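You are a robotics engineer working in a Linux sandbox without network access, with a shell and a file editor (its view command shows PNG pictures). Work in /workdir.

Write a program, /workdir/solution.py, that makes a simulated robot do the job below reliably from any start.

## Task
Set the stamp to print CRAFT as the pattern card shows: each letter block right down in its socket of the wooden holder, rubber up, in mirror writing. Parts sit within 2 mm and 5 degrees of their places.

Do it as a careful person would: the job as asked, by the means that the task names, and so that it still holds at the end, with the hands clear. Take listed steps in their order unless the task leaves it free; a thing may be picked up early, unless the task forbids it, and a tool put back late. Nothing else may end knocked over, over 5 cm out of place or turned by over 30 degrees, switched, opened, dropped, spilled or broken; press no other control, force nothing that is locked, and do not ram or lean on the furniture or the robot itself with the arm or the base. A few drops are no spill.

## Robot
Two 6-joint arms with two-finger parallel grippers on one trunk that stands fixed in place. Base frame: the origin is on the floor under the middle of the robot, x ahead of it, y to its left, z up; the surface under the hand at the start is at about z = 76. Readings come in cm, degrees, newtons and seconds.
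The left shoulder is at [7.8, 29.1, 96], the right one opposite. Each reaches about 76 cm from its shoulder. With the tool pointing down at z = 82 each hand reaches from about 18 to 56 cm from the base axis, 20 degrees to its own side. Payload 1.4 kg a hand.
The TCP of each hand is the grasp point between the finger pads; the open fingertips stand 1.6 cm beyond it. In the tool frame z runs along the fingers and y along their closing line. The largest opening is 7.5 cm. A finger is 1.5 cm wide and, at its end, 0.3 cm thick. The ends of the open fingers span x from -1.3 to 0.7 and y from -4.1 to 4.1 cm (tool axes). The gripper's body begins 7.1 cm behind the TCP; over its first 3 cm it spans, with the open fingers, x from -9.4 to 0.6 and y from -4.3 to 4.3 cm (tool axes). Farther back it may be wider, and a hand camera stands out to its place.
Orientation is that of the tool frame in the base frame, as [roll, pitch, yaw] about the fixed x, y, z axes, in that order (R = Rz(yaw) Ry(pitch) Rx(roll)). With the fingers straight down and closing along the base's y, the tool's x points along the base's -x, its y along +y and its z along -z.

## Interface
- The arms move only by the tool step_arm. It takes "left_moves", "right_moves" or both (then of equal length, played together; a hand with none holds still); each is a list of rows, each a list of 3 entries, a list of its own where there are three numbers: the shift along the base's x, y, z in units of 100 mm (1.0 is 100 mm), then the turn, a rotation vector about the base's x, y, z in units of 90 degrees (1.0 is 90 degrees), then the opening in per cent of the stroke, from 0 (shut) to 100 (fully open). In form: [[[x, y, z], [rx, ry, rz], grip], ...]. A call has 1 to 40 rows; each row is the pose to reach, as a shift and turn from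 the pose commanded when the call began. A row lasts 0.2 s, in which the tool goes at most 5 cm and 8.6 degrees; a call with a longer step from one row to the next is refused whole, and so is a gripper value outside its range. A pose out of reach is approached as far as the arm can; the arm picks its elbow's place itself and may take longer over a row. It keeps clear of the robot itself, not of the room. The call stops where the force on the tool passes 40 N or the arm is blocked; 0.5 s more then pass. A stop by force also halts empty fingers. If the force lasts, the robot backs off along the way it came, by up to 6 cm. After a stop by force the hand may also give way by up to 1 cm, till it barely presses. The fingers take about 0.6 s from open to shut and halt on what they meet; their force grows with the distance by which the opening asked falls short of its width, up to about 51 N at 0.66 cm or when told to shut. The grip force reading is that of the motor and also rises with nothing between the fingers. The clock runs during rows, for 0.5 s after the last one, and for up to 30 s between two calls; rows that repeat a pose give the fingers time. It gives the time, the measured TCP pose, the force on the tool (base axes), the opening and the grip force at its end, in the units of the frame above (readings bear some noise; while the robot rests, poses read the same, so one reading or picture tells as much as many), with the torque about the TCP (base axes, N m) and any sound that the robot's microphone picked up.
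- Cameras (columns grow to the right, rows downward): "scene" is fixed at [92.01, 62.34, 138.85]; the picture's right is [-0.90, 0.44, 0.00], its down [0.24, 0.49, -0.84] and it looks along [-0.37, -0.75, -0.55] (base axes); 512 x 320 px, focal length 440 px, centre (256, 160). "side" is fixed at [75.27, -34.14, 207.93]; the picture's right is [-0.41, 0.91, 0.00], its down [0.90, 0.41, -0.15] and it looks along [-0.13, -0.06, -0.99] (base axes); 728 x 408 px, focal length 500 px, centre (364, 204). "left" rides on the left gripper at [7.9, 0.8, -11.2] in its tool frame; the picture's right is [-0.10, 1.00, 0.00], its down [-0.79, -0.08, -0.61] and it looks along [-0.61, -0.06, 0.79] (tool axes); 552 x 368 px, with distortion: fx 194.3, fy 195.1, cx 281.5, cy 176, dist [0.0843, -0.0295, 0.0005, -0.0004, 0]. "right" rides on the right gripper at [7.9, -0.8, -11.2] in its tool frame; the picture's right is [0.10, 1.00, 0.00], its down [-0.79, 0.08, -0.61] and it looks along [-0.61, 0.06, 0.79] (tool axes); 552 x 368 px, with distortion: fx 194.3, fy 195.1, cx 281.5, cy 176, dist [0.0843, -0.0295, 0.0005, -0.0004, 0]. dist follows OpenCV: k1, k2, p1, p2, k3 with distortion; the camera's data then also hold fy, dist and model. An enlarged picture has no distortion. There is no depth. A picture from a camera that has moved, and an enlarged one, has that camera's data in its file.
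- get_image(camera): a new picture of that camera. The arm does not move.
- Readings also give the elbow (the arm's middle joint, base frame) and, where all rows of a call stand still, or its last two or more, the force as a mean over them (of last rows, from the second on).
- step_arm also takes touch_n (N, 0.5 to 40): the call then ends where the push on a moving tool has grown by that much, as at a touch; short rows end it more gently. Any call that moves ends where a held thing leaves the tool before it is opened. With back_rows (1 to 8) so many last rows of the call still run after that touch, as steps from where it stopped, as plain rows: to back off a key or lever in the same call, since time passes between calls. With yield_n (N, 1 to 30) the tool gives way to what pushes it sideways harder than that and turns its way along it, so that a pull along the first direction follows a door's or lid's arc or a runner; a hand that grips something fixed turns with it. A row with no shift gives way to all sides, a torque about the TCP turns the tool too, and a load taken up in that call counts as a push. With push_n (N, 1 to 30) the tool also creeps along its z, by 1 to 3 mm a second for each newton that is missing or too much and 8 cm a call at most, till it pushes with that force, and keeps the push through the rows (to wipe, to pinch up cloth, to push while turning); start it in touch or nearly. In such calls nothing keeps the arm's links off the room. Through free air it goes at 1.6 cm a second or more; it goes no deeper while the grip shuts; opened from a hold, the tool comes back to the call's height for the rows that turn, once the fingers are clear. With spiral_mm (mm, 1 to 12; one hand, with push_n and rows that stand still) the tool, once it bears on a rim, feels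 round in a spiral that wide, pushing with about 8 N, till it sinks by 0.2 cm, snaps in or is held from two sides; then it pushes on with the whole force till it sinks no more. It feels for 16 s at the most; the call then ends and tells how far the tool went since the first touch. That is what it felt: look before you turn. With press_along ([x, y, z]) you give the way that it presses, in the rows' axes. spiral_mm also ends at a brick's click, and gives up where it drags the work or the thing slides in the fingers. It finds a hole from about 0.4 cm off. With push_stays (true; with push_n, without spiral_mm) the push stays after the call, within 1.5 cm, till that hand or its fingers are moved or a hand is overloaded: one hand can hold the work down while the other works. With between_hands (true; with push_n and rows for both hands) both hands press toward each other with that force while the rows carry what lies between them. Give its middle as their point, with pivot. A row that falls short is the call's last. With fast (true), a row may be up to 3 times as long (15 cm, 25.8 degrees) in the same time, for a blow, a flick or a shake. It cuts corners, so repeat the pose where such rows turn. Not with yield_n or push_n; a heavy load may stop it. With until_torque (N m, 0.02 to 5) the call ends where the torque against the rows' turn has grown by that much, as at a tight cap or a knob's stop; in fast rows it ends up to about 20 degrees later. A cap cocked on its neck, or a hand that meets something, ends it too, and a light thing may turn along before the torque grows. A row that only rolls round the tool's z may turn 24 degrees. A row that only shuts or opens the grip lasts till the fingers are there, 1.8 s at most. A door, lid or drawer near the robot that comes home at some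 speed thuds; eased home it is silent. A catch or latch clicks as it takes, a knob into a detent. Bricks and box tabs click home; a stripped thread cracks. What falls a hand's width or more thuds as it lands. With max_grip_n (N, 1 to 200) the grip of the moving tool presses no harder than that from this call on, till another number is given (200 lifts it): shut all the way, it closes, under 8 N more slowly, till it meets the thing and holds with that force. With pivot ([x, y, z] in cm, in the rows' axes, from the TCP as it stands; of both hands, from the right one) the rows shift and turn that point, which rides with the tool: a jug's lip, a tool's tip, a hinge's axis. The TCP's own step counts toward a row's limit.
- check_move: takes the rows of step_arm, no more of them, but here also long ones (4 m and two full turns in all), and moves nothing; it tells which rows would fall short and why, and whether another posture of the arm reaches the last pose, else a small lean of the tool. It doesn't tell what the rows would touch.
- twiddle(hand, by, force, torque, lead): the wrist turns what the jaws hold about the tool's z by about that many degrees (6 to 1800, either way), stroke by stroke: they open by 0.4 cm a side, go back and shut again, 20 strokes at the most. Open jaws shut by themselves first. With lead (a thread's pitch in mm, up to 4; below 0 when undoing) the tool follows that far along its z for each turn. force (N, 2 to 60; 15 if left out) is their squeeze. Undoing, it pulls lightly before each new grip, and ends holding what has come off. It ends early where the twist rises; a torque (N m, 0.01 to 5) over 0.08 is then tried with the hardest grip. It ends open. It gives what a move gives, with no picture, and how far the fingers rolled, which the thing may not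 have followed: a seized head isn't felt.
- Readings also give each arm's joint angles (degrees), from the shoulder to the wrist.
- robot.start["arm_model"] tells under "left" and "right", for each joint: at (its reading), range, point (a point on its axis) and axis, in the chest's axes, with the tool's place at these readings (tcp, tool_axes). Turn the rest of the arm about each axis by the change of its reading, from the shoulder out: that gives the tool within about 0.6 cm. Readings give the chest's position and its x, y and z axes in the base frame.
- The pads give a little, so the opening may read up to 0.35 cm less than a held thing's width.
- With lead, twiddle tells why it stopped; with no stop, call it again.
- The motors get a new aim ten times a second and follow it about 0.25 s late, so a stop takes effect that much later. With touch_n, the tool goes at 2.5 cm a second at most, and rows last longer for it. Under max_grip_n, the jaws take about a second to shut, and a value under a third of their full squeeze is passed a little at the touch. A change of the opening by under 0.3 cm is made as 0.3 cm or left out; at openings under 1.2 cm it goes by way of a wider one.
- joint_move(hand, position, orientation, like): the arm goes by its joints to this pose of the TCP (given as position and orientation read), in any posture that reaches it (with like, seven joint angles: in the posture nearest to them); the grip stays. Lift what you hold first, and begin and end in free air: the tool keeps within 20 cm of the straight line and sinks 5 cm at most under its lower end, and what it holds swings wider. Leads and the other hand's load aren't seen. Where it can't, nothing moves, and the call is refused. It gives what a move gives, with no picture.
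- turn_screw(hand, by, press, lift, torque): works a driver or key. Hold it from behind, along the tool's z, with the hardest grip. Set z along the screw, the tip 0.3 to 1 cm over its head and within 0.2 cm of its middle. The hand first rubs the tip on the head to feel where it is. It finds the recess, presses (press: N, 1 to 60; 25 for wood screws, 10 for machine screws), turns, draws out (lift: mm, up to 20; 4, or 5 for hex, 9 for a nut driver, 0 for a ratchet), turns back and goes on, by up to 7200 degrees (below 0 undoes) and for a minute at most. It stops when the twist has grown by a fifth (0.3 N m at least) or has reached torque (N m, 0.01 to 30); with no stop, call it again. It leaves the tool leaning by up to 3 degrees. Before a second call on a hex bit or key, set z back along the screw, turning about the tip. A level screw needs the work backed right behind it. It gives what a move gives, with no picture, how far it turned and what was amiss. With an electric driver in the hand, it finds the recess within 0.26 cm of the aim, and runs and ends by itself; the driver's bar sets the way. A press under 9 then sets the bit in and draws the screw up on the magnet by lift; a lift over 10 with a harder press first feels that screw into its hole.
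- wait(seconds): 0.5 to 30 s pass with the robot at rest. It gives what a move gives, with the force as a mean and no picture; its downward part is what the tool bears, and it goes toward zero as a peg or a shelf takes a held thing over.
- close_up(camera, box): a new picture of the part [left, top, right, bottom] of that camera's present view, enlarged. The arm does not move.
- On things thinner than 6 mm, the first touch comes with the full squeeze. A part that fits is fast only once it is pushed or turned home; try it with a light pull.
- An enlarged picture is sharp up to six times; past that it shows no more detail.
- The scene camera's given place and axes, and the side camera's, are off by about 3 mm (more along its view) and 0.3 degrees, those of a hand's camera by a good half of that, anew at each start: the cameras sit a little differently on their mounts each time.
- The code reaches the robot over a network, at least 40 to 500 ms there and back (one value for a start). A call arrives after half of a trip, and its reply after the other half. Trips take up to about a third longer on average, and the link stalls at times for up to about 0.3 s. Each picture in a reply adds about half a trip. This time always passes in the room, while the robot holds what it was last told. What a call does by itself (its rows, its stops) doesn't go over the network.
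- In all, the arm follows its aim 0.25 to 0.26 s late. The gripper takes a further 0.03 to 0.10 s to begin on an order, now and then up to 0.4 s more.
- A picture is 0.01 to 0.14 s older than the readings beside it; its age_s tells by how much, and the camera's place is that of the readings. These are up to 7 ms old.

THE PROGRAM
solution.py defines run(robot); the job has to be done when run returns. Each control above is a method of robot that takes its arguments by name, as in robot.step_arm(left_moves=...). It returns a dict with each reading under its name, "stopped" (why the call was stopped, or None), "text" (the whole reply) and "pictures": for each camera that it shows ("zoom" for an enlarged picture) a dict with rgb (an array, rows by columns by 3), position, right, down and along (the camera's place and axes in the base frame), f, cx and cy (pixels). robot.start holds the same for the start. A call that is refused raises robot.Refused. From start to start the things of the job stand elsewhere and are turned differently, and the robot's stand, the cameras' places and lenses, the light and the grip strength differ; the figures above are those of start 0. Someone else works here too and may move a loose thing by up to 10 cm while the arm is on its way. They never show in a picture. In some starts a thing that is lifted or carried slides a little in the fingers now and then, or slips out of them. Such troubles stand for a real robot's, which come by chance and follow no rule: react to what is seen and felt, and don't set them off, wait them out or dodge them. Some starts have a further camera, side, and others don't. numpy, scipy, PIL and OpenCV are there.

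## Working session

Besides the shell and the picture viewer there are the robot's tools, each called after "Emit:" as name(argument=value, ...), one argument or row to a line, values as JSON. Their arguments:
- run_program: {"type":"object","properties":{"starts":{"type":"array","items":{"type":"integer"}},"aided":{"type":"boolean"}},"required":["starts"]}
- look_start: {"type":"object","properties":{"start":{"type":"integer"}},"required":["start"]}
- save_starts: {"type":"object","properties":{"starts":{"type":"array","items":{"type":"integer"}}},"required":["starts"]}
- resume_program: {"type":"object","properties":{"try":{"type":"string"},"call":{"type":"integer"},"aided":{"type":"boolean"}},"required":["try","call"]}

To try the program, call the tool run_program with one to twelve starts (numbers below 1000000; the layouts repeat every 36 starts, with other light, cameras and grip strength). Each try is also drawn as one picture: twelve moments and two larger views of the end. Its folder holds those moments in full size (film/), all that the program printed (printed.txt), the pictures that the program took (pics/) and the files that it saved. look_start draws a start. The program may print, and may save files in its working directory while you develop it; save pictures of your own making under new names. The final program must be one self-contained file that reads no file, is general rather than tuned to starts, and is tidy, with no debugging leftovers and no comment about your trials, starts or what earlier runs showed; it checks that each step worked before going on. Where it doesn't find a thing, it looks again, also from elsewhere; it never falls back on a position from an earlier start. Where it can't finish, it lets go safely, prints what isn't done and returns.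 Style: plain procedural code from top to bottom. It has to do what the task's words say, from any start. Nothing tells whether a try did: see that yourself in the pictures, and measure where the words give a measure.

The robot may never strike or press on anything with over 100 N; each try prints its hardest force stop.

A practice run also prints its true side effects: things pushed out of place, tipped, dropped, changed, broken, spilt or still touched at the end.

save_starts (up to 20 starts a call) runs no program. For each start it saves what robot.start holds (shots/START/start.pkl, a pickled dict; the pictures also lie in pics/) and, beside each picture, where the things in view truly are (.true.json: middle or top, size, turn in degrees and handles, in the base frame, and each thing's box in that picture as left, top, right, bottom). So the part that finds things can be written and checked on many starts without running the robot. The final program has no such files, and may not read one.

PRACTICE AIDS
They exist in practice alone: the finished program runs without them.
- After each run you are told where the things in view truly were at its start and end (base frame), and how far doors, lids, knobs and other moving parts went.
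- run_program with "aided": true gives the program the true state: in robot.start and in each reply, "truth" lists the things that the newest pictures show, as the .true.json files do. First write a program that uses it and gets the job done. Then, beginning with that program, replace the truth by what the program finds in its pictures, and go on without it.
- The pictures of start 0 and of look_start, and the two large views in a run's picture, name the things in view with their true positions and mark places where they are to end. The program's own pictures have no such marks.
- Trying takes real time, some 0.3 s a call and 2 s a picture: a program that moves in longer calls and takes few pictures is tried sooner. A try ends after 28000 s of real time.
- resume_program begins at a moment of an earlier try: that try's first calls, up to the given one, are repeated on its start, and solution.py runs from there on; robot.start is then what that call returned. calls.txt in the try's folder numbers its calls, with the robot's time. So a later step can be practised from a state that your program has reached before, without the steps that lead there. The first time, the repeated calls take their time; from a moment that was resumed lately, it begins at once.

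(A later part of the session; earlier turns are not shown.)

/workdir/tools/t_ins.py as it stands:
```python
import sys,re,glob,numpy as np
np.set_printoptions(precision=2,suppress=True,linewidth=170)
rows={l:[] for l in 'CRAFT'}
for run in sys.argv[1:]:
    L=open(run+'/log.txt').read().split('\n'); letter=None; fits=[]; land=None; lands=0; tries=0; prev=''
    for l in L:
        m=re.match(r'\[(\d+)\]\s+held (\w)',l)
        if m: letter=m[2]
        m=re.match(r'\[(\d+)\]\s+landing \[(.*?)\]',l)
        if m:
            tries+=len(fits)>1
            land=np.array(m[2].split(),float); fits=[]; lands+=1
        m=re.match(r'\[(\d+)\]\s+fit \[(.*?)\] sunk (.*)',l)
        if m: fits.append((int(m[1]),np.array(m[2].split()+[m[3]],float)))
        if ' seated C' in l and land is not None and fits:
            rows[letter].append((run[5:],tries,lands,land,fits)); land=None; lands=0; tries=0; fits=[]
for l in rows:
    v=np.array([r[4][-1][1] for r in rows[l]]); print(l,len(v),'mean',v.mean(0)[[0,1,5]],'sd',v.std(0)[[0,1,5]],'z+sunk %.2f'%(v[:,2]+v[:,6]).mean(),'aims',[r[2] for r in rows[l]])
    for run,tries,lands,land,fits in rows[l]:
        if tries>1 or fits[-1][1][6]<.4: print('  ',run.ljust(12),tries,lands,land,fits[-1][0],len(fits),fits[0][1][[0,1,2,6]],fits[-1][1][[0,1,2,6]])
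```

Emit:
run_program(
  starts=[53,54,56,58,59,60,61,63,64,66],
  aided=true,
)

```text
start 53: the program ran to its end; ended at 564 s after 376 calls; force stops 0; side effects: none; picture: runs/020_start53/film.png
truly, at the start (base frame, cm): stamp holder middle [52.2, -6.4, 77.5], turned -104.0 degrees; red letter block middle [41.8, 2.5, 77.5], turned 155.0 degrees; yellow letter block middle [50.7, 5.6, 78.3], turned -65.0 degrees; blue letter block middle [53.7, 22.8, 78.3], turned -81.0 degrees; green letter block middle [37.5, 22.0, 77.5], turned -104.0 degrees; orange letter block middle [54.2, 18.0, 78.3], turned -93.0 degrees; stamp pattern card middle [58.2, -30.7, 81.5], turned -67.0 degrees; white letter block middle [48.3, 15.1, 78.3], turned -79.0 degrees; purple letter block middle [54.4, 13.1, 78.3], turned 5.0 degrees; letter board middle [51.3, 15.3, 76.4], turned -85.0 degrees
truly, at the end (base frame, cm): stamp holder middle [52.0, -7.2, 77.5], turned -101.0 degrees; red letter block middle [51.0, -12.6, 79.5], turned -101.0 degrees; yellow letter block middle [51.5, -9.9, 79.5], turned -101.0 degrees; blue letter block middle [52.0, -7.3, 79.5], turned -101.0 degrees; green letter block middle [52.6, -4.6, 79.5], turned -100.0 degrees; orange letter block middle [53.0, -1.9, 79.5], turned -101.0 degrees; stamp pattern card middle [58.2, -30.7, 81.5], turned -67.0 degrees; white letter block middle [48.3, 15.1, 78.3], turned -79.0 degrees; letter board middle [51.3, 15.3, 76.4], turned -85.0 degrees; purple letter block middle [54.4, 13.1, 78.3], turned 5.0 degrees; felt pen middle [63.7, 35.8, 76.6], turned -169.0 degrees
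truly, parts that move: glue stick knob turns from 0 (shut) to 360 (open) degrees: -0 at the start, -0 to -0 on the way, -0 at the end; peg's sprung half turns from 0 (shut) to 14 (open) degrees: -0 at the start, -0 to -0 on the way, -0 at the end
[73] Pressing block R down.
[152] The stamp is set to print CRAFT.

start 54: the program ran to its end; ended at 527 s after 316 calls; force stops 0; side effects: none; picture: runs/020_start54/film.png
truly, at the start (base frame, cm): stamp holder middle [42.3, -26.7, 77.5], turned -98.0 degrees; red letter block middle [35.6, -8.2, 78.3], turned 42.0 degrees; yellow letter block middle [54.8, -14.6, 77.5], turned 97.0 degrees; blue letter block middle [29.5, 7.0, 77.5], turned 67.0 degrees; green letter block middle [41.5, 13.1, 77.5], turned 111.0 degrees; orange letter block middle [45.2, -3.4, 78.3], turned -110.0 degrees; white letter block middle [38.8, -4.4, 78.3], turned -96.0 degrees; purple letter block middle [44.0, -8.1, 78.3], turned -12.0 degrees; letter board middle [41.7, -5.1, 76.4], turned -102.0 degrees; stamp pattern card middle [40.9, -48.2, 81.5], turned -107.0 degrees; felt pen middle [55.6, 14.3, 76.6], turned -175.0 degrees; lamp head middle [72.9, 39.1, 106.1], turned to 27.6 degrees (shut -20.0, open 70.0); folded paper strip middle [63.6, -25.4, 76.4], its own corners [[52.7, -27.4, 76.0], [68.1, -26.3, 76.2], [71.4, -23.2, 76.3], [52.8, -24.6, 76.1]], 94% lying open
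truly, at the end (base frame, cm): stamp holder middle [41.5, -27.4, 77.5], turned -98.0 degrees; red letter block middle [40.7, -32.8, 79.5], turned -98.0 degrees; yellow letter block middle [41.1, -30.1, 79.5], turned -98.0 degrees; blue letter block middle [41.4, -27.3, 79.5], turned -98.0 degrees; green letter block middle [41.8, -24.7, 79.5], turned -98.0 degrees; orange letter block middle [42.3, -21.9, 79.5], turned -98.0 degrees; stamp pattern card middle [40.9, -48.2, 81.5], turned -107.0 degrees; purple letter block middle [44.0, -8.1, 78.3], turned -12.0 degrees; white letter block middle [38.8, -4.4, 78.3], turned -96.0 degrees; letter board middle [41.7, -5.1, 76.4], turned -102.0 degrees; glue cap middle [60.9, -59.1, 83.4], turned -94.0 degrees
truly, parts that move: lamp head turns from -20 (shut) to 70 (open) degrees: 27.6 at the start, 27.6 to 27.6 on the way, 27.6 at the end
[129] The stamp is set to print CRAFT.

start 56: the program ran to its end; ended at 670 s after 421 calls; force stops 0; side effects: none; picture: runs/020_start56/film.png
truly, at the start (base frame, cm): stamp holder middle [43.4, -9.5, 77.5], turned -112.0 degrees; red letter block middle [37.1, 7.1, 78.3], turned 143.0 degrees; yellow letter block middle [60.4, -3.7, 77.5], turned -139.0 degrees; blue letter block middle [63.0, 19.4, 77.5], turned -68.0 degrees; green letter block middle [45.0, 20.3, 78.3], turned 96.0 degrees; orange letter block middle [46.3, 14.1, 78.3], turned -108.0 degrees; white letter block middle [39.9, 12.8, 78.3], turned -94.0 degrees; purple letter block middle [45.3, 9.3, 78.3], turned -10.0 degrees; letter board middle [42.9, 12.3, 76.4], turned -100.0 degrees; stamp pattern card middle [34.8, -33.8, 81.5], turned -124.0 degrees; pen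 cap middle [57.9, 23.3, 76.6], turned -178.0 degrees; folded paper strip middle [63.6, -11.4, 76.4], its own corners [[52.7, -12.8, 76.0], [68.1, -12.6, 76.2], [71.6, -9.6, 76.3], [52.9, -10.1, 76.1]], 94% lying open; felt pen middle [57.7, 28.7, 76.6], turned -178.0 degrees; paper strip middle [66.0, -28.1, 76.1], its own corners [[76.6, -17.5, 76.1], [54.0, -36.8, 76.1], [55.5, -38.8, 76.1], [78.2, -19.4, 76.1]], 100% lying open
truly, at the end (base frame, cm): stamp holder middle [42.7, -10.3, 77.5], turned -110.0 degrees; red letter block middle [40.8, -15.4, 79.5], turned -110.0 degrees; yellow letter block middle [41.7, -12.8, 79.5], turned -110.0 degrees; blue letter block middle [42.7, -10.3, 79.5], turned -110.0 degrees; green letter block middle [43.6, -7.7, 79.5], turned -110.0 degrees; orange letter block middle [44.5, -5.1, 79.5], turned -110.0 degrees; stamp pattern card middle [34.8, -33.8, 81.5], turned -124.0 degrees; white letter block middle [39.9, 12.8, 78.3], turned -94.0 degrees; paper circle middle [51.9, -52.1, 76.0], its own corners [[50.2, -50.0, 76.0], [49.8, -53.7, 76.0], [53.6, -54.2, 76.0], [54.0, -50.4, 76.0]], 100% lying open; glue cap middle [59.3, -44.9, 83.4], turned -97.0 degrees; letter board middle [42.9, 12.3, 76.4], turned -100.0 degrees; glue stick middle [59.3, -44.9, 80.3], turned -97.0 degrees; felt pen middle [57.7, 28.7, 76.6], turned -178.0 degrees; purple letter block middle [45.3, 9.3, 78.3], turned -10.0 degrees; glue stick knob middle [59.3, -44.9, 76.6], turned to -0.0 degrees (shut 0.0, open 360.0); paper slip middle [49.5, -63.9, 76.0], its own corners [[46.1, -58.5, 76.0], [45.6, -68.9, 76.0], [52.9, -69.3, 76.0], [53.4, -58.8, 76.0]], 100% lying open
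truly, parts that move: glue stick knob turns from 0 (shut) to 360 (open) degrees: -0 at the start, -0 to -0 on the way, -0 at the end; peg's sprung half turns from 0 (shut) to 14 (open) degrees: -0 at the start, -0 to -0 on the way, -0 at the end
[166] The stamp is set to print CRAFT.

start 58: the program ran to its end; ended at 491 s after 343 calls; force stops 0; side effects: none; picture: runs/020_start58/film.png
truly, at the start (base frame, cm): stamp holder middle [41.3, -22.6, 77.5], turned -88.0 degrees; red letter block middle [32.3, -16.4, 77.5], turned -163.0 degrees; yellow letter block middle [61.4, -11.5, 77.5], turned 44.0 degrees; blue letter block middle [51.6, 5.2, 77.5], turned -72.0 degrees; green letter block middle [38.9, 8.0, 78.3], turned 162.0 degrees; orange letter block middle [42.1, 2.6, 78.3], turned -96.0 degrees; white letter block middle [36.1, 0.0, 78.3], turned -82.0 degrees; purple letter block middle [42.1, -2.3, 78.3], turned 2.0 degrees; letter board middle [39.1, 0.1, 76.4], turned -88.0 degrees; stamp pattern card middle [38.3, -44.4, 81.5], turned -112.0 degrees; lamp head middle [65.8, 45.6, 106.1], turned to 27.6 degrees (shut -20.0, open 70.0); felt pen middle [51.2, 19.1, 76.6], turned -169.0 degrees; lamp switch middle [63.6, 41.8, 78.7], turned to 12.0 degrees (shut -12.0, open 12.0); work lamp middle [65.7, 45.4, 91.1], turned -77.0 degrees; pen cap middle [52.4, 13.8, 76.6], turned -169.0 degrees; folded paper strip middle [63.6, -19.5, 76.4], its own corners [[53.1, -22.6, 76.0], [68.2, -19.9, 76.2], [71.2, -16.5, 76.3], [52.8, -19.9, 76.1]], 94% lying open
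truly, at the end (base frame, cm): stamp holder middle [40.5, -23.6, 77.5], turned -89.0 degrees; red letter block middle [40.6, -29.1, 79.5], turned -89.0 degrees; yellow letter block middle [40.5, -26.3, 79.5], turned -89.0 degrees; blue letter block middle [40.5, -23.6, 79.5], turned -89.0 degrees; green letter block middle [40.4, -20.9, 79.5], turned -89.0 degrees; orange letter block middle [40.4, -18.1, 79.5], turned -89.0 degrees; stamp pattern card middle [38.3, -44.4, 81.5], turned -112.0 degrees; felt pen middle [51.2, 19.1, 76.6], turned -169.0 degrees; lamp head middle [65.8, 45.6, 106.1], turned to 27.6 degrees (shut -20.0, open 70.0); pen cap middle [52.4, 13.8, 76.6], turned -169.0 degrees; glue cap middle [64.7, -53.3, 83.4], turned -87.0 degrees; purple letter block middle [42.1, -2.3, 78.3], turned 2.0 degrees; white letter block middle [36.1, 0.0, 78.3], turned -82.0 degrees
truly, parts that move: lamp head turns from -20 (shut) to 70 (open) degrees: 27.6 at the start, 27.6 to 27.6 on the way, 27.6 at the end; lamp switch turns from -12 (shut) to 12 (open) degrees: 12 at the start, 12 to 12 on the way, 12 at the end; peg's sprung half turns from 0 (shut) to 14 (open) degrees: -0 at the start, -0 to -0 on the way, -0 at the end
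[140] The stamp is set to print CRAFT.

start 59: the program ran to its end; ended at 684 s after 361 calls; force stops 0; side effects: none; picture: runs/020_start59/film.png
truly, at the start (base frame, cm): stamp holder middle [41.4, -17.7, 77.5], turned -92.0 degrees; red letter block middle [33.0, -3.9, 77.5], turned 57.0 degrees; yellow letter block middle [53.4, -11.2, 77.5], turned 91.0 degrees; blue letter block middle [51.8, 11.2, 78.3], turned -168.0 degrees; green letter block middle [35.8, 14.2, 77.5], turned -18.0 degrees; orange letter block middle [49.7, 5.1, 78.3], turned -104.0 degrees; stamp pattern card middle [41.0, -40.9, 81.5], turned -74.0 degrees; white letter block middle [43.4, 3.3, 78.3], turned -90.0 degrees; purple letter block middle [49.0, 0.3, 78.3], turned -6.0 degrees; letter board middle [46.4, 3.0, 76.4], turned -96.0 degrees; folded paper strip middle [67.7, -18.8, 76.4], its own corners [[56.9, -20.5, 76.0], [72.2, -19.9, 76.2], [75.7, -16.9, 76.3], [57.0, -17.7, 76.1]], 94% lying open; felt pen middle [60.9, 21.1, 76.6], turned -177.0 degrees
truly, at the end (base frame, cm): stamp holder middle [40.7, -18.5, 77.5], turned -91.0 degrees; red letter block middle [40.6, -23.9, 79.5], turned -91.0 degrees; yellow letter block middle [40.6, -21.2, 79.5], turned -91.0 degrees; blue letter block middle [40.7, -18.5, 79.5], turned -91.0 degrees; green letter block middle [40.7, -15.8, 79.5], turned -91.0 degrees; orange letter block middle [40.7, -13.0, 79.5], turned -91.0 degrees; stamp pattern card middle [41.0, -40.9, 81.5], turned -74.0 degrees
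truly, parts that move: glue stick knob turns from 0 (shut) to 360 (open) degrees: -0 at the start, -0 to -0 on the way, -0 at the end; peg's sprung half turns from 0 (shut) to 14 (open) degrees: -0 at the start, -0 to -0 on the way, -0 at the end
[146] The stamp is set to print CRAFT.

start 60: the program ran to its end; ended at 653 s after 381 calls; force stops 0; side effects: none; picture: runs/020_start60/film.png
truly, at the start (base frame, cm): stamp holder middle [41.3, -14.2, 77.5], turned -94.0 degrees; red letter block middle [28.7, -3.4, 77.5], turned 173.0 degrees; yellow letter block middle [50.1, -7.4, 77.5], turned -24.0 degrees; blue letter block middle [44.1, 21.9, 77.5], turned -136.0 degrees; green letter block middle [28.1, 9.3, 77.5], turned -122.0 degrees; orange letter block middle [43.3, 10.3, 78.3], turned -101.0 degrees; white letter block middle [37.0, 8.3, 78.3], turned -87.0 degrees; letter board middle [40.0, 8.1, 76.4], turned -93.0 degrees; purple letter block middle [42.8, 5.4, 78.3], turned -3.0 degrees; stamp pattern card middle [38.6, -37.8, 81.5], turned -109.0 degrees; pen cap middle [54.3, 20.5, 76.6], turned -175.0 degrees; felt pen middle [53.7, 25.9, 76.6], turned -175.0 degrees; folded paper strip middle [61.9, -13.8, 76.4], its own corners [[51.1, -15.8, 76.0], [66.4, -14.7, 76.2], [69.8, -11.6, 76.3], [51.1, -13.1, 76.1]], 94% lying open
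truly, at the end (base frame, cm): stamp holder middle [40.8, -15.2, 77.5], turned -93.0 degrees; red letter block middle [40.5, -20.6, 79.5], turned -93.0 degrees; yellow letter block middle [40.6, -17.9, 79.5], turned -93.0 degrees; blue letter block middle [40.8, -15.2, 79.5], turned -93.0 degrees; green letter block middle [40.9, -12.5, 79.5], turned -93.0 degrees; orange letter block middle [41.0, -9.7, 79.5], turned -93.0 degrees; stamp pattern card middle [38.6, -37.8, 81.5], turned -109.0 degrees; felt pen middle [53.7, 25.9, 76.6], turned -175.0 degrees; white letter block middle [37.0, 8.3, 78.3], turned -87.0 degrees; glue cap middle [59.5, -47.5, 83.4], turned -94.0 degrees; paper circle middle [52.5, -55.1, 76.0], its own corners [[50.7, -53.1, 76.0], [50.5, -56.9, 76.0], [54.3, -57.1, 76.0], [54.5, -53.3, 76.0]], 100% lying open; glue stick middle [59.5, -47.5, 80.3], turned -94.0 degrees; letter board middle [40.0, 8.1, 76.4], turned -93.0 degrees; pen cap middle [54.3, 20.5, 76.6], turned -175.0 degrees; glue stick knob middle [59.5, -47.5, 76.6], turned to -0.0 degrees (shut 0.0, open 360.0); purple letter block middle [42.8, 5.4, 78.3], turned -3.0 degrees
truly, parts that move: glue stick knob turns from 0 (shut) to 360 (open) degrees: -0 at the start, -0 to -0 on the way, -0 at the end; peg's sprung half turns from 0 (shut) to 14 (open) degrees: -0 at the start, -0 to -0 on the way, -0 at the end
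[35] Trouble: block C is not where it was.
[173] The stamp is set to print CRAFT.

start 61: the program ran to its end; ended at 694 s after 423 calls; force stops 0; side effects: none; picture: runs/020_start61/film.png
truly, at the start (base frame, cm): stamp holder middle [35.0, -18.3, 77.5], turned -90.0 degrees; red letter block middle [36.8, -4.1, 78.3], turned -160.0 degrees; yellow letter block middle [42.0, -10.6, 77.5], turned -48.0 degrees; blue letter block middle [52.7, 13.3, 77.5], turned -38.0 degrees; green letter block middle [25.3, -4.4, 77.5], turned 29.0 degrees; orange letter block middle [38.8, 7.5, 78.3], turned -88.0 degrees; stamp pattern card middle [43.0, -38.6, 81.5], turned -139.0 degrees; felt pen middle [47.3, 24.3, 76.6], turned -167.0 degrees; pen cap middle [48.6, 19.1, 76.6], turned -167.0 degrees; lamp head middle [60.9, 51.3, 106.1], turned to 27.6 degrees (shut -20.0, open 70.0); lamp switch middle [58.9, 47.4, 78.7], turned to 12.0 degrees (shut -12.0, open 12.0); peg's sprung half middle [57.9, 22.7, 77.1], turned to -0.0 degrees (shut 0.0, open 14.0); work lamp middle [60.9, 51.1, 91.1], turned -75.0 degrees; clothes peg middle [57.7, 23.3, 76.4], turned -65.0 degrees; white letter block middle [33.2, 4.0, 78.3], turned -74.0 degrees; peg's sprung half middle [63.9, 31.2, 77.1], turned to -0.0 degrees (shut 0.0, open 14.0)
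truly, at the end (base frame, cm): stamp holder middle [34.2, -19.5, 77.5], turned -91.0 degrees; red letter block middle [34.1, -25.0, 79.5], turned -91.0 degrees; yellow letter block middle [34.1, -22.3, 79.5], turned -91.0 degrees; blue letter block middle [34.2, -19.5, 79.5], turned -91.0 degrees; green letter block middle [34.2, -16.8, 79.5], turned -91.0 degrees; orange letter block middle [34.3, -14.0, 79.5], turned -91.0 degrees; stamp pattern card middle [43.0, -38.6, 81.5], turned -139.0 degrees; felt pen middle [47.3, 24.3, 76.6], turned -167.0 degrees; pen cap middle [48.6, 19.1, 76.6], turned -167.0 degrees; lamp head middle [60.9, 51.3, 106.1], turned to 27.6 degrees (shut -20.0, open 70.0); lamp switch middle [58.9, 47.4, 78.7], turned to 12.0 degrees (shut -12.0, open 12.0); white letter block middle [33.2, 4.0, 78.3], turned -74.0 degrees; letter board middle [36.2, 4.5, 76.4], turned -80.0 degrees; glue cap middle [63.4, -47.5, 83.4], turned -85.0 degrees; peg's sprung half middle [57.9, 22.7, 77.1], turned to -0.0 degrees (shut 0.0, open 14.0); work lamp middle [60.9, 51.1, 91.1], turned -75.0 degrees
truly, parts that move: lamp head turns from -20 (shut) to 70 (open) degrees: 27.6 at the start, 27.6 to 27.6 on the way, 27.6 at the end; lamp switch turns from -12 (shut) to 12 (open) degrees: 12 at the start, 12 to 12 on the way, 12 at the end; peg's sprung half turns from 0 (shut) to 14 (open) degrees: -0 at the start, -0 to -0 on the way, -0 at the end; peg's sprung half turns from 0 (shut) to 14 (open) degrees: -0 at the start, -0 to -0 on the way, -0 at the end; peg's sprung half turns from 0 (shut) to 14 (open) degrees: -0 at the start, -0 to -0 on the way, -0 at the end; glue stick knob turns from 0 (shut) to 360 (open) degrees: -0 at the start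, -0 to -0 on the way, -0 at the end
[121] Trouble: block F is not where it was.
[184] The stamp is set to print CRAFT.

start 63: the program ran to its end; ended at 693 s after 420 calls; force stops 0; side effects: none; picture: runs/020_start63/film.png
truly, at the start (base frame, cm): stamp holder middle [53.1, -20.2, 77.5], turned -93.0 degrees; red letter block middle [43.0, -16.1, 77.5], turned -84.0 degrees; yellow letter block middle [67.0, -7.7, 77.5], turned -71.0 degrees; blue letter block middle [51.8, 10.8, 78.3], turned -73.0 degrees; green letter block middle [36.8, -7.7, 77.5], turned 111.0 degrees; orange letter block middle [54.6, 3.4, 78.3], turned -102.0 degrees; stamp pattern card middle [51.2, -42.8, 81.5], turned -98.0 degrees; white letter block middle [48.4, 1.5, 78.3], turned -88.0 degrees; purple letter block middle [54.0, -1.4, 78.3], turned -4.0 degrees; letter board middle [51.3, 1.3, 76.4], turned -94.0 degrees; felt pen middle [63.4, 21.4, 76.6], turned -170.0 degrees
truly, at the end (base frame, cm): stamp holder middle [52.9, -21.0, 77.5], turned -92.0 degrees; red letter block middle [52.7, -26.4, 79.5], turned -92.0 degrees; yellow letter block middle [52.8, -23.7, 79.5], turned -92.0 degrees; blue letter block middle [52.9, -21.0, 79.5], turned -92.0 degrees; green letter block middle [53.0, -18.3, 79.5], turned -92.0 degrees; orange letter block middle [53.1, -15.5, 79.5], turned -92.0 degrees; stamp pattern card middle [51.2, -42.8, 81.5], turned -98.0 degrees
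truly, parts that move: peg's sprung half turns from 0 (shut) to 14 (open) degrees: -0 at the start, -0 to -0 on the way, -0 at the end
[25] Trouble: block C is not where it was.
[163] The stamp is set to print CRAFT.

start 64: the program ran to its end; ended at 657 s after 346 calls; force stops 0; side effects: none; picture: runs/020_start64/film.png
truly, at the start (base frame, cm): stamp holder middle [40.0, -13.4, 77.5], turned -89.0 degrees; red letter block middle [48.9, -11.1, 77.5], turned -59.0 degrees; yellow letter block middle [54.6, -8.7, 77.5], turned -178.0 degrees; blue letter block middle [49.7, 21.9, 77.5], turned -126.0 degrees; green letter block middle [31.3, 10.4, 77.5], turned 98.0 degrees; orange letter block middle [46.5, 10.0, 78.3], turned -101.0 degrees; stamp pattern card middle [43.1, -36.1, 81.5], turned -109.0 degrees; purple letter block middle [46.0, 5.2, 78.3], turned -3.0 degrees; white letter block middle [40.2, 8.0, 78.3], turned -87.0 degrees; folded paper strip middle [65.6, -13.1, 76.4], its own corners [[54.8, -15.2, 76.0], [70.1, -13.9, 76.2], [73.4, -10.8, 76.3], [54.8, -12.5, 76.1]], 94% lying open; letter board middle [43.2, 7.8, 76.4], turned -93.0 degrees; felt pen middle [57.0, 26.5, 76.6], turned -174.0 degrees; glue cap middle [63.5, -46.8, 83.4], turned -93.0 degrees; glue stick middle [63.5, -46.8, 80.3], turned -93.0 degrees; paper strip middle [69.1, -29.6, 76.1], its own corners [[78.9, -18.3, 76.1], [57.7, -39.1, 76.1], [59.4, -41.0, 76.1], [80.6, -20.1, 76.1]], 100% lying open; pen cap middle [57.6, 21.1, 76.6], turned -174.0 degrees
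truly, at the end (base frame, cm): stamp holder middle [39.4, -14.3, 77.5], turned -88.0 degrees; red letter block middle [39.6, -19.8, 79.5], turned -88.0 degrees; yellow letter block middle [39.5, -17.1, 79.5], turned -88.0 degrees; blue letter block middle [39.4, -14.3, 79.5], turned -88.0 degrees; green letter block middle [39.4, -11.6, 79.5], turned -88.0 degrees; orange letter block middle [39.2, -8.8, 79.5], turned -88.0 degrees; stamp pattern card middle [43.1, -36.1, 81.5], turned -109.0 degrees; white letter block middle [40.2, 8.0, 78.3], turned -87.0 degrees; felt pen middle [57.0, 26.5, 76.6], turned -174.0 degrees; glue cap middle [63.5, -46.8, 83.4], turned -93.0 degrees; paper circle middle [56.6, -54.4, 76.0], its own corners [[54.8, -52.5, 76.0], [54.6, -56.3, 76.0], [58.4, -56.4, 76.0], [58.6, -52.6, 76.0]], 100% lying open; letter board middle [43.2, 7.8, 76.4], turned -93.0 degrees; glue stick middle [63.5, -46.8, 80.3], turned -93.0 degrees; pen cap middle [57.6, 21.1, 76.6], turned -174.0 degrees; purple letter block middle [46.0, 5.2, 78.3], turned -3.0 degrees
truly, parts that move: peg's sprung half turns from 0 (shut) to 14 (open) degrees: -0 at the start, -0 to -0 on the way, -0 at the end
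[138] The stamp is set to print CRAFT.

start 66: the program ran to its end; ended at 444 s after 314 calls; force stops 0; side effects: none; picture: runs/020_start66/film.png
truly, at the start (base frame, cm): stamp holder middle [41.6, -23.9, 77.5], turned -102.0 degrees; red letter block middle [31.9, -23.1, 77.5], turned -103.0 degrees; yellow letter block middle [50.7, -14.0, 77.5], turned 59.0 degrees; blue letter block middle [39.4, 4.9, 78.3], turned -84.0 degrees; green letter block middle [27.3, -8.5, 77.5], turned -114.0 degrees; orange letter block middle [39.6, 0.1, 78.3], turned -96.0 degrees; stamp pattern card middle [39.3, -48.5, 81.5], turned -136.0 degrees; felt pen middle [48.8, 17.4, 76.6], turned -170.0 degrees; lamp head middle [63.8, 43.6, 106.1], turned to 27.6 degrees (shut -20.0, open 70.0); purple letter block middle [39.6, -4.8, 78.3], turned 2.0 degrees; white letter block middle [33.6, -2.4, 78.3], turned -82.0 degrees; lamp switch middle [61.6, 39.8, 78.7], turned to 12.0 degrees (shut -12.0, open 12.0); letter board middle [36.6, -2.3, 76.4], turned -88.0 degrees; pen cap middle [49.9, 12.1, 76.6], turned -170.0 degrees; work lamp middle [63.8, 43.4, 91.1], turned -78.0 degrees; folded paper strip middle [60.5, -21.4, 76.4], its own corners [[49.9, -24.4, 76.0], [65.1, -21.9, 76.2], [68.2, -18.5, 76.3], [49.7, -21.7, 76.1]], 94% lying open
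truly, at the end (base frame, cm): stamp holder middle [41.0, -24.7, 77.5], turned -103.0 degrees; red letter block middle [39.8, -30.0, 79.5], turned -103.0 degrees; yellow letter block middle [40.4, -27.4, 79.5], turned -103.0 degrees; blue letter block middle [41.0, -24.7, 79.5], turned -103.0 degrees; green letter block middle [41.6, -22.0, 79.5], turned -103.0 degrees; orange letter block middle [42.2, -19.3, 79.5], turned -103.0 degrees; stamp pattern card middle [39.3, -48.5, 81.5], turned -136.0 degrees; felt pen middle [48.8, 17.4, 76.6], turned -170.0 degrees; lamp head middle [63.8, 43.6, 106.1], turned to 27.6 degrees (shut -20.0, open 70.0); purple letter block middle [39.6, -4.8, 78.3], turned 2.0 degrees; glue cap middle [61.1, -55.2, 83.4], turned -88.0 degrees; white letter block middle [33.6, -2.4, 78.3], turned -82.0 degrees; lamp switch middle [61.6, 39.8, 78.7], turned to 12.0 degrees (shut -12.0, open 12.0); pen cap middle [49.9, 12.1, 76.6], turned -170.0 degrees; glue stick middle [61.1, -55.2, 80.3], turned -88.0 degrees; letter board middle [36.6, -2.3, 76.4], turned -88.0 degrees
truly, parts that move: lamp head turns from -20 (shut) to 70 (open) degrees: 27.6 at the start, 27.6 to 27.6 on the way, 27.6 at the end; lamp switch turns from -12 (shut) to 12 (open) degrees: 12 at the start, 12 to 12 on the way, 12 at the end; peg's sprung half turns from 0 (shut) to 14 (open) degrees: -0 at the start, -0 to -0 on the way, -0 at the end
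[133] The stamp is set to print CRAFT.
```

```bash
cd /workdir && ls src tools dev runs | head -100 && wc -l src/* && python3 tools/t_ins.py runs/020* 2>&1 | tail -70 | cut -c1-200
```

```text
dev:
first.py
log.py
short.py
survey.py
sys2.py
sysid.py

runs:
004_start0
005_start0
006_start0
006_start41
007_start10
007_start12
007_start14
007_start16
007_start19
007_start21
007_start26
007_start29
007_start3
007_start33
007_start6
007_start9
008_start0
008_start10
008_start29
009_start0
009_start9
010_start0
010_start31
010_start5
010_start9
011_start0
011_start7
012_start0
012_start19
012_start7
013_start0
014_start0
014_start10
014_start19
014_start7
015_start0
015_start10
015_start19
015_start7
016_start1
016_start12
016_start14
016_start3
016_start31
016_start5
016_start6
016_start9
017_start3
018_start3
019_start10
019_start11
019_start13
019_start15
019_start16
019_start2
019_start3
019_start4
019_start5
019_start8
020_start53
020_start54
020_start56
020_start58
020_start59
020_start60
020_start61
020_start63
020_start64
020_start66

src:
00_head.py
10_geometry.py
15_kinematics.py
20_vision.py
25_holder.py
30_motion.py
35_plan.py
40_look.py
50_handle.py
60_main.py

tools:
build.py
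cal_holder.py
data.py
ed.py
explore_head.py
kin.py
kin0.py
lg
   71 src/00_head.py
   75 src/10_geometry.py
   38 src/15_kinematics.py
  297 src/20_vision.py
   72 src/25_holder.py
  117 src/30_motion.py
  187 src/35_plan.py
  197 src/40_look.py
  259 src/50_handle.py
   94 src/60_main.py
 1407 total
C 10 mean [-0.    0.02  0.66] sd [0.01 0.02 0.31] z+sunk 0.98 aims [2, 2, 2, 2, 2, 3, 2, 2, 2, 2]
R 10 mean [0.   0.02 0.48] sd [0.01 0.01 0.27] z+sunk 0.93 aims [5, 2, 2, 2, 3, 3, 2, 2, 2, 2]
A 10 mean [-0.02 -0.04 -0.3 ] sd [0.01 0.02 0.19] z+sunk 1.00 aims [5, 3, 3, 3, 3, 2, 2, 3, 2, 3]
F 10 mean [-0.03  0.   -0.47] sd [0.02 0.03 0.26] z+sunk 0.92 aims [4, 2, 2, 3, 2, 2, 4, 3, 2, 4]
T 10 mean [-0.    0.1  -0.86] sd [0.01 0.11 0.51] z+sunk 0.88 aims [3, 2, 2, 4, 2, 2, 2, 2, 2, 2]
```

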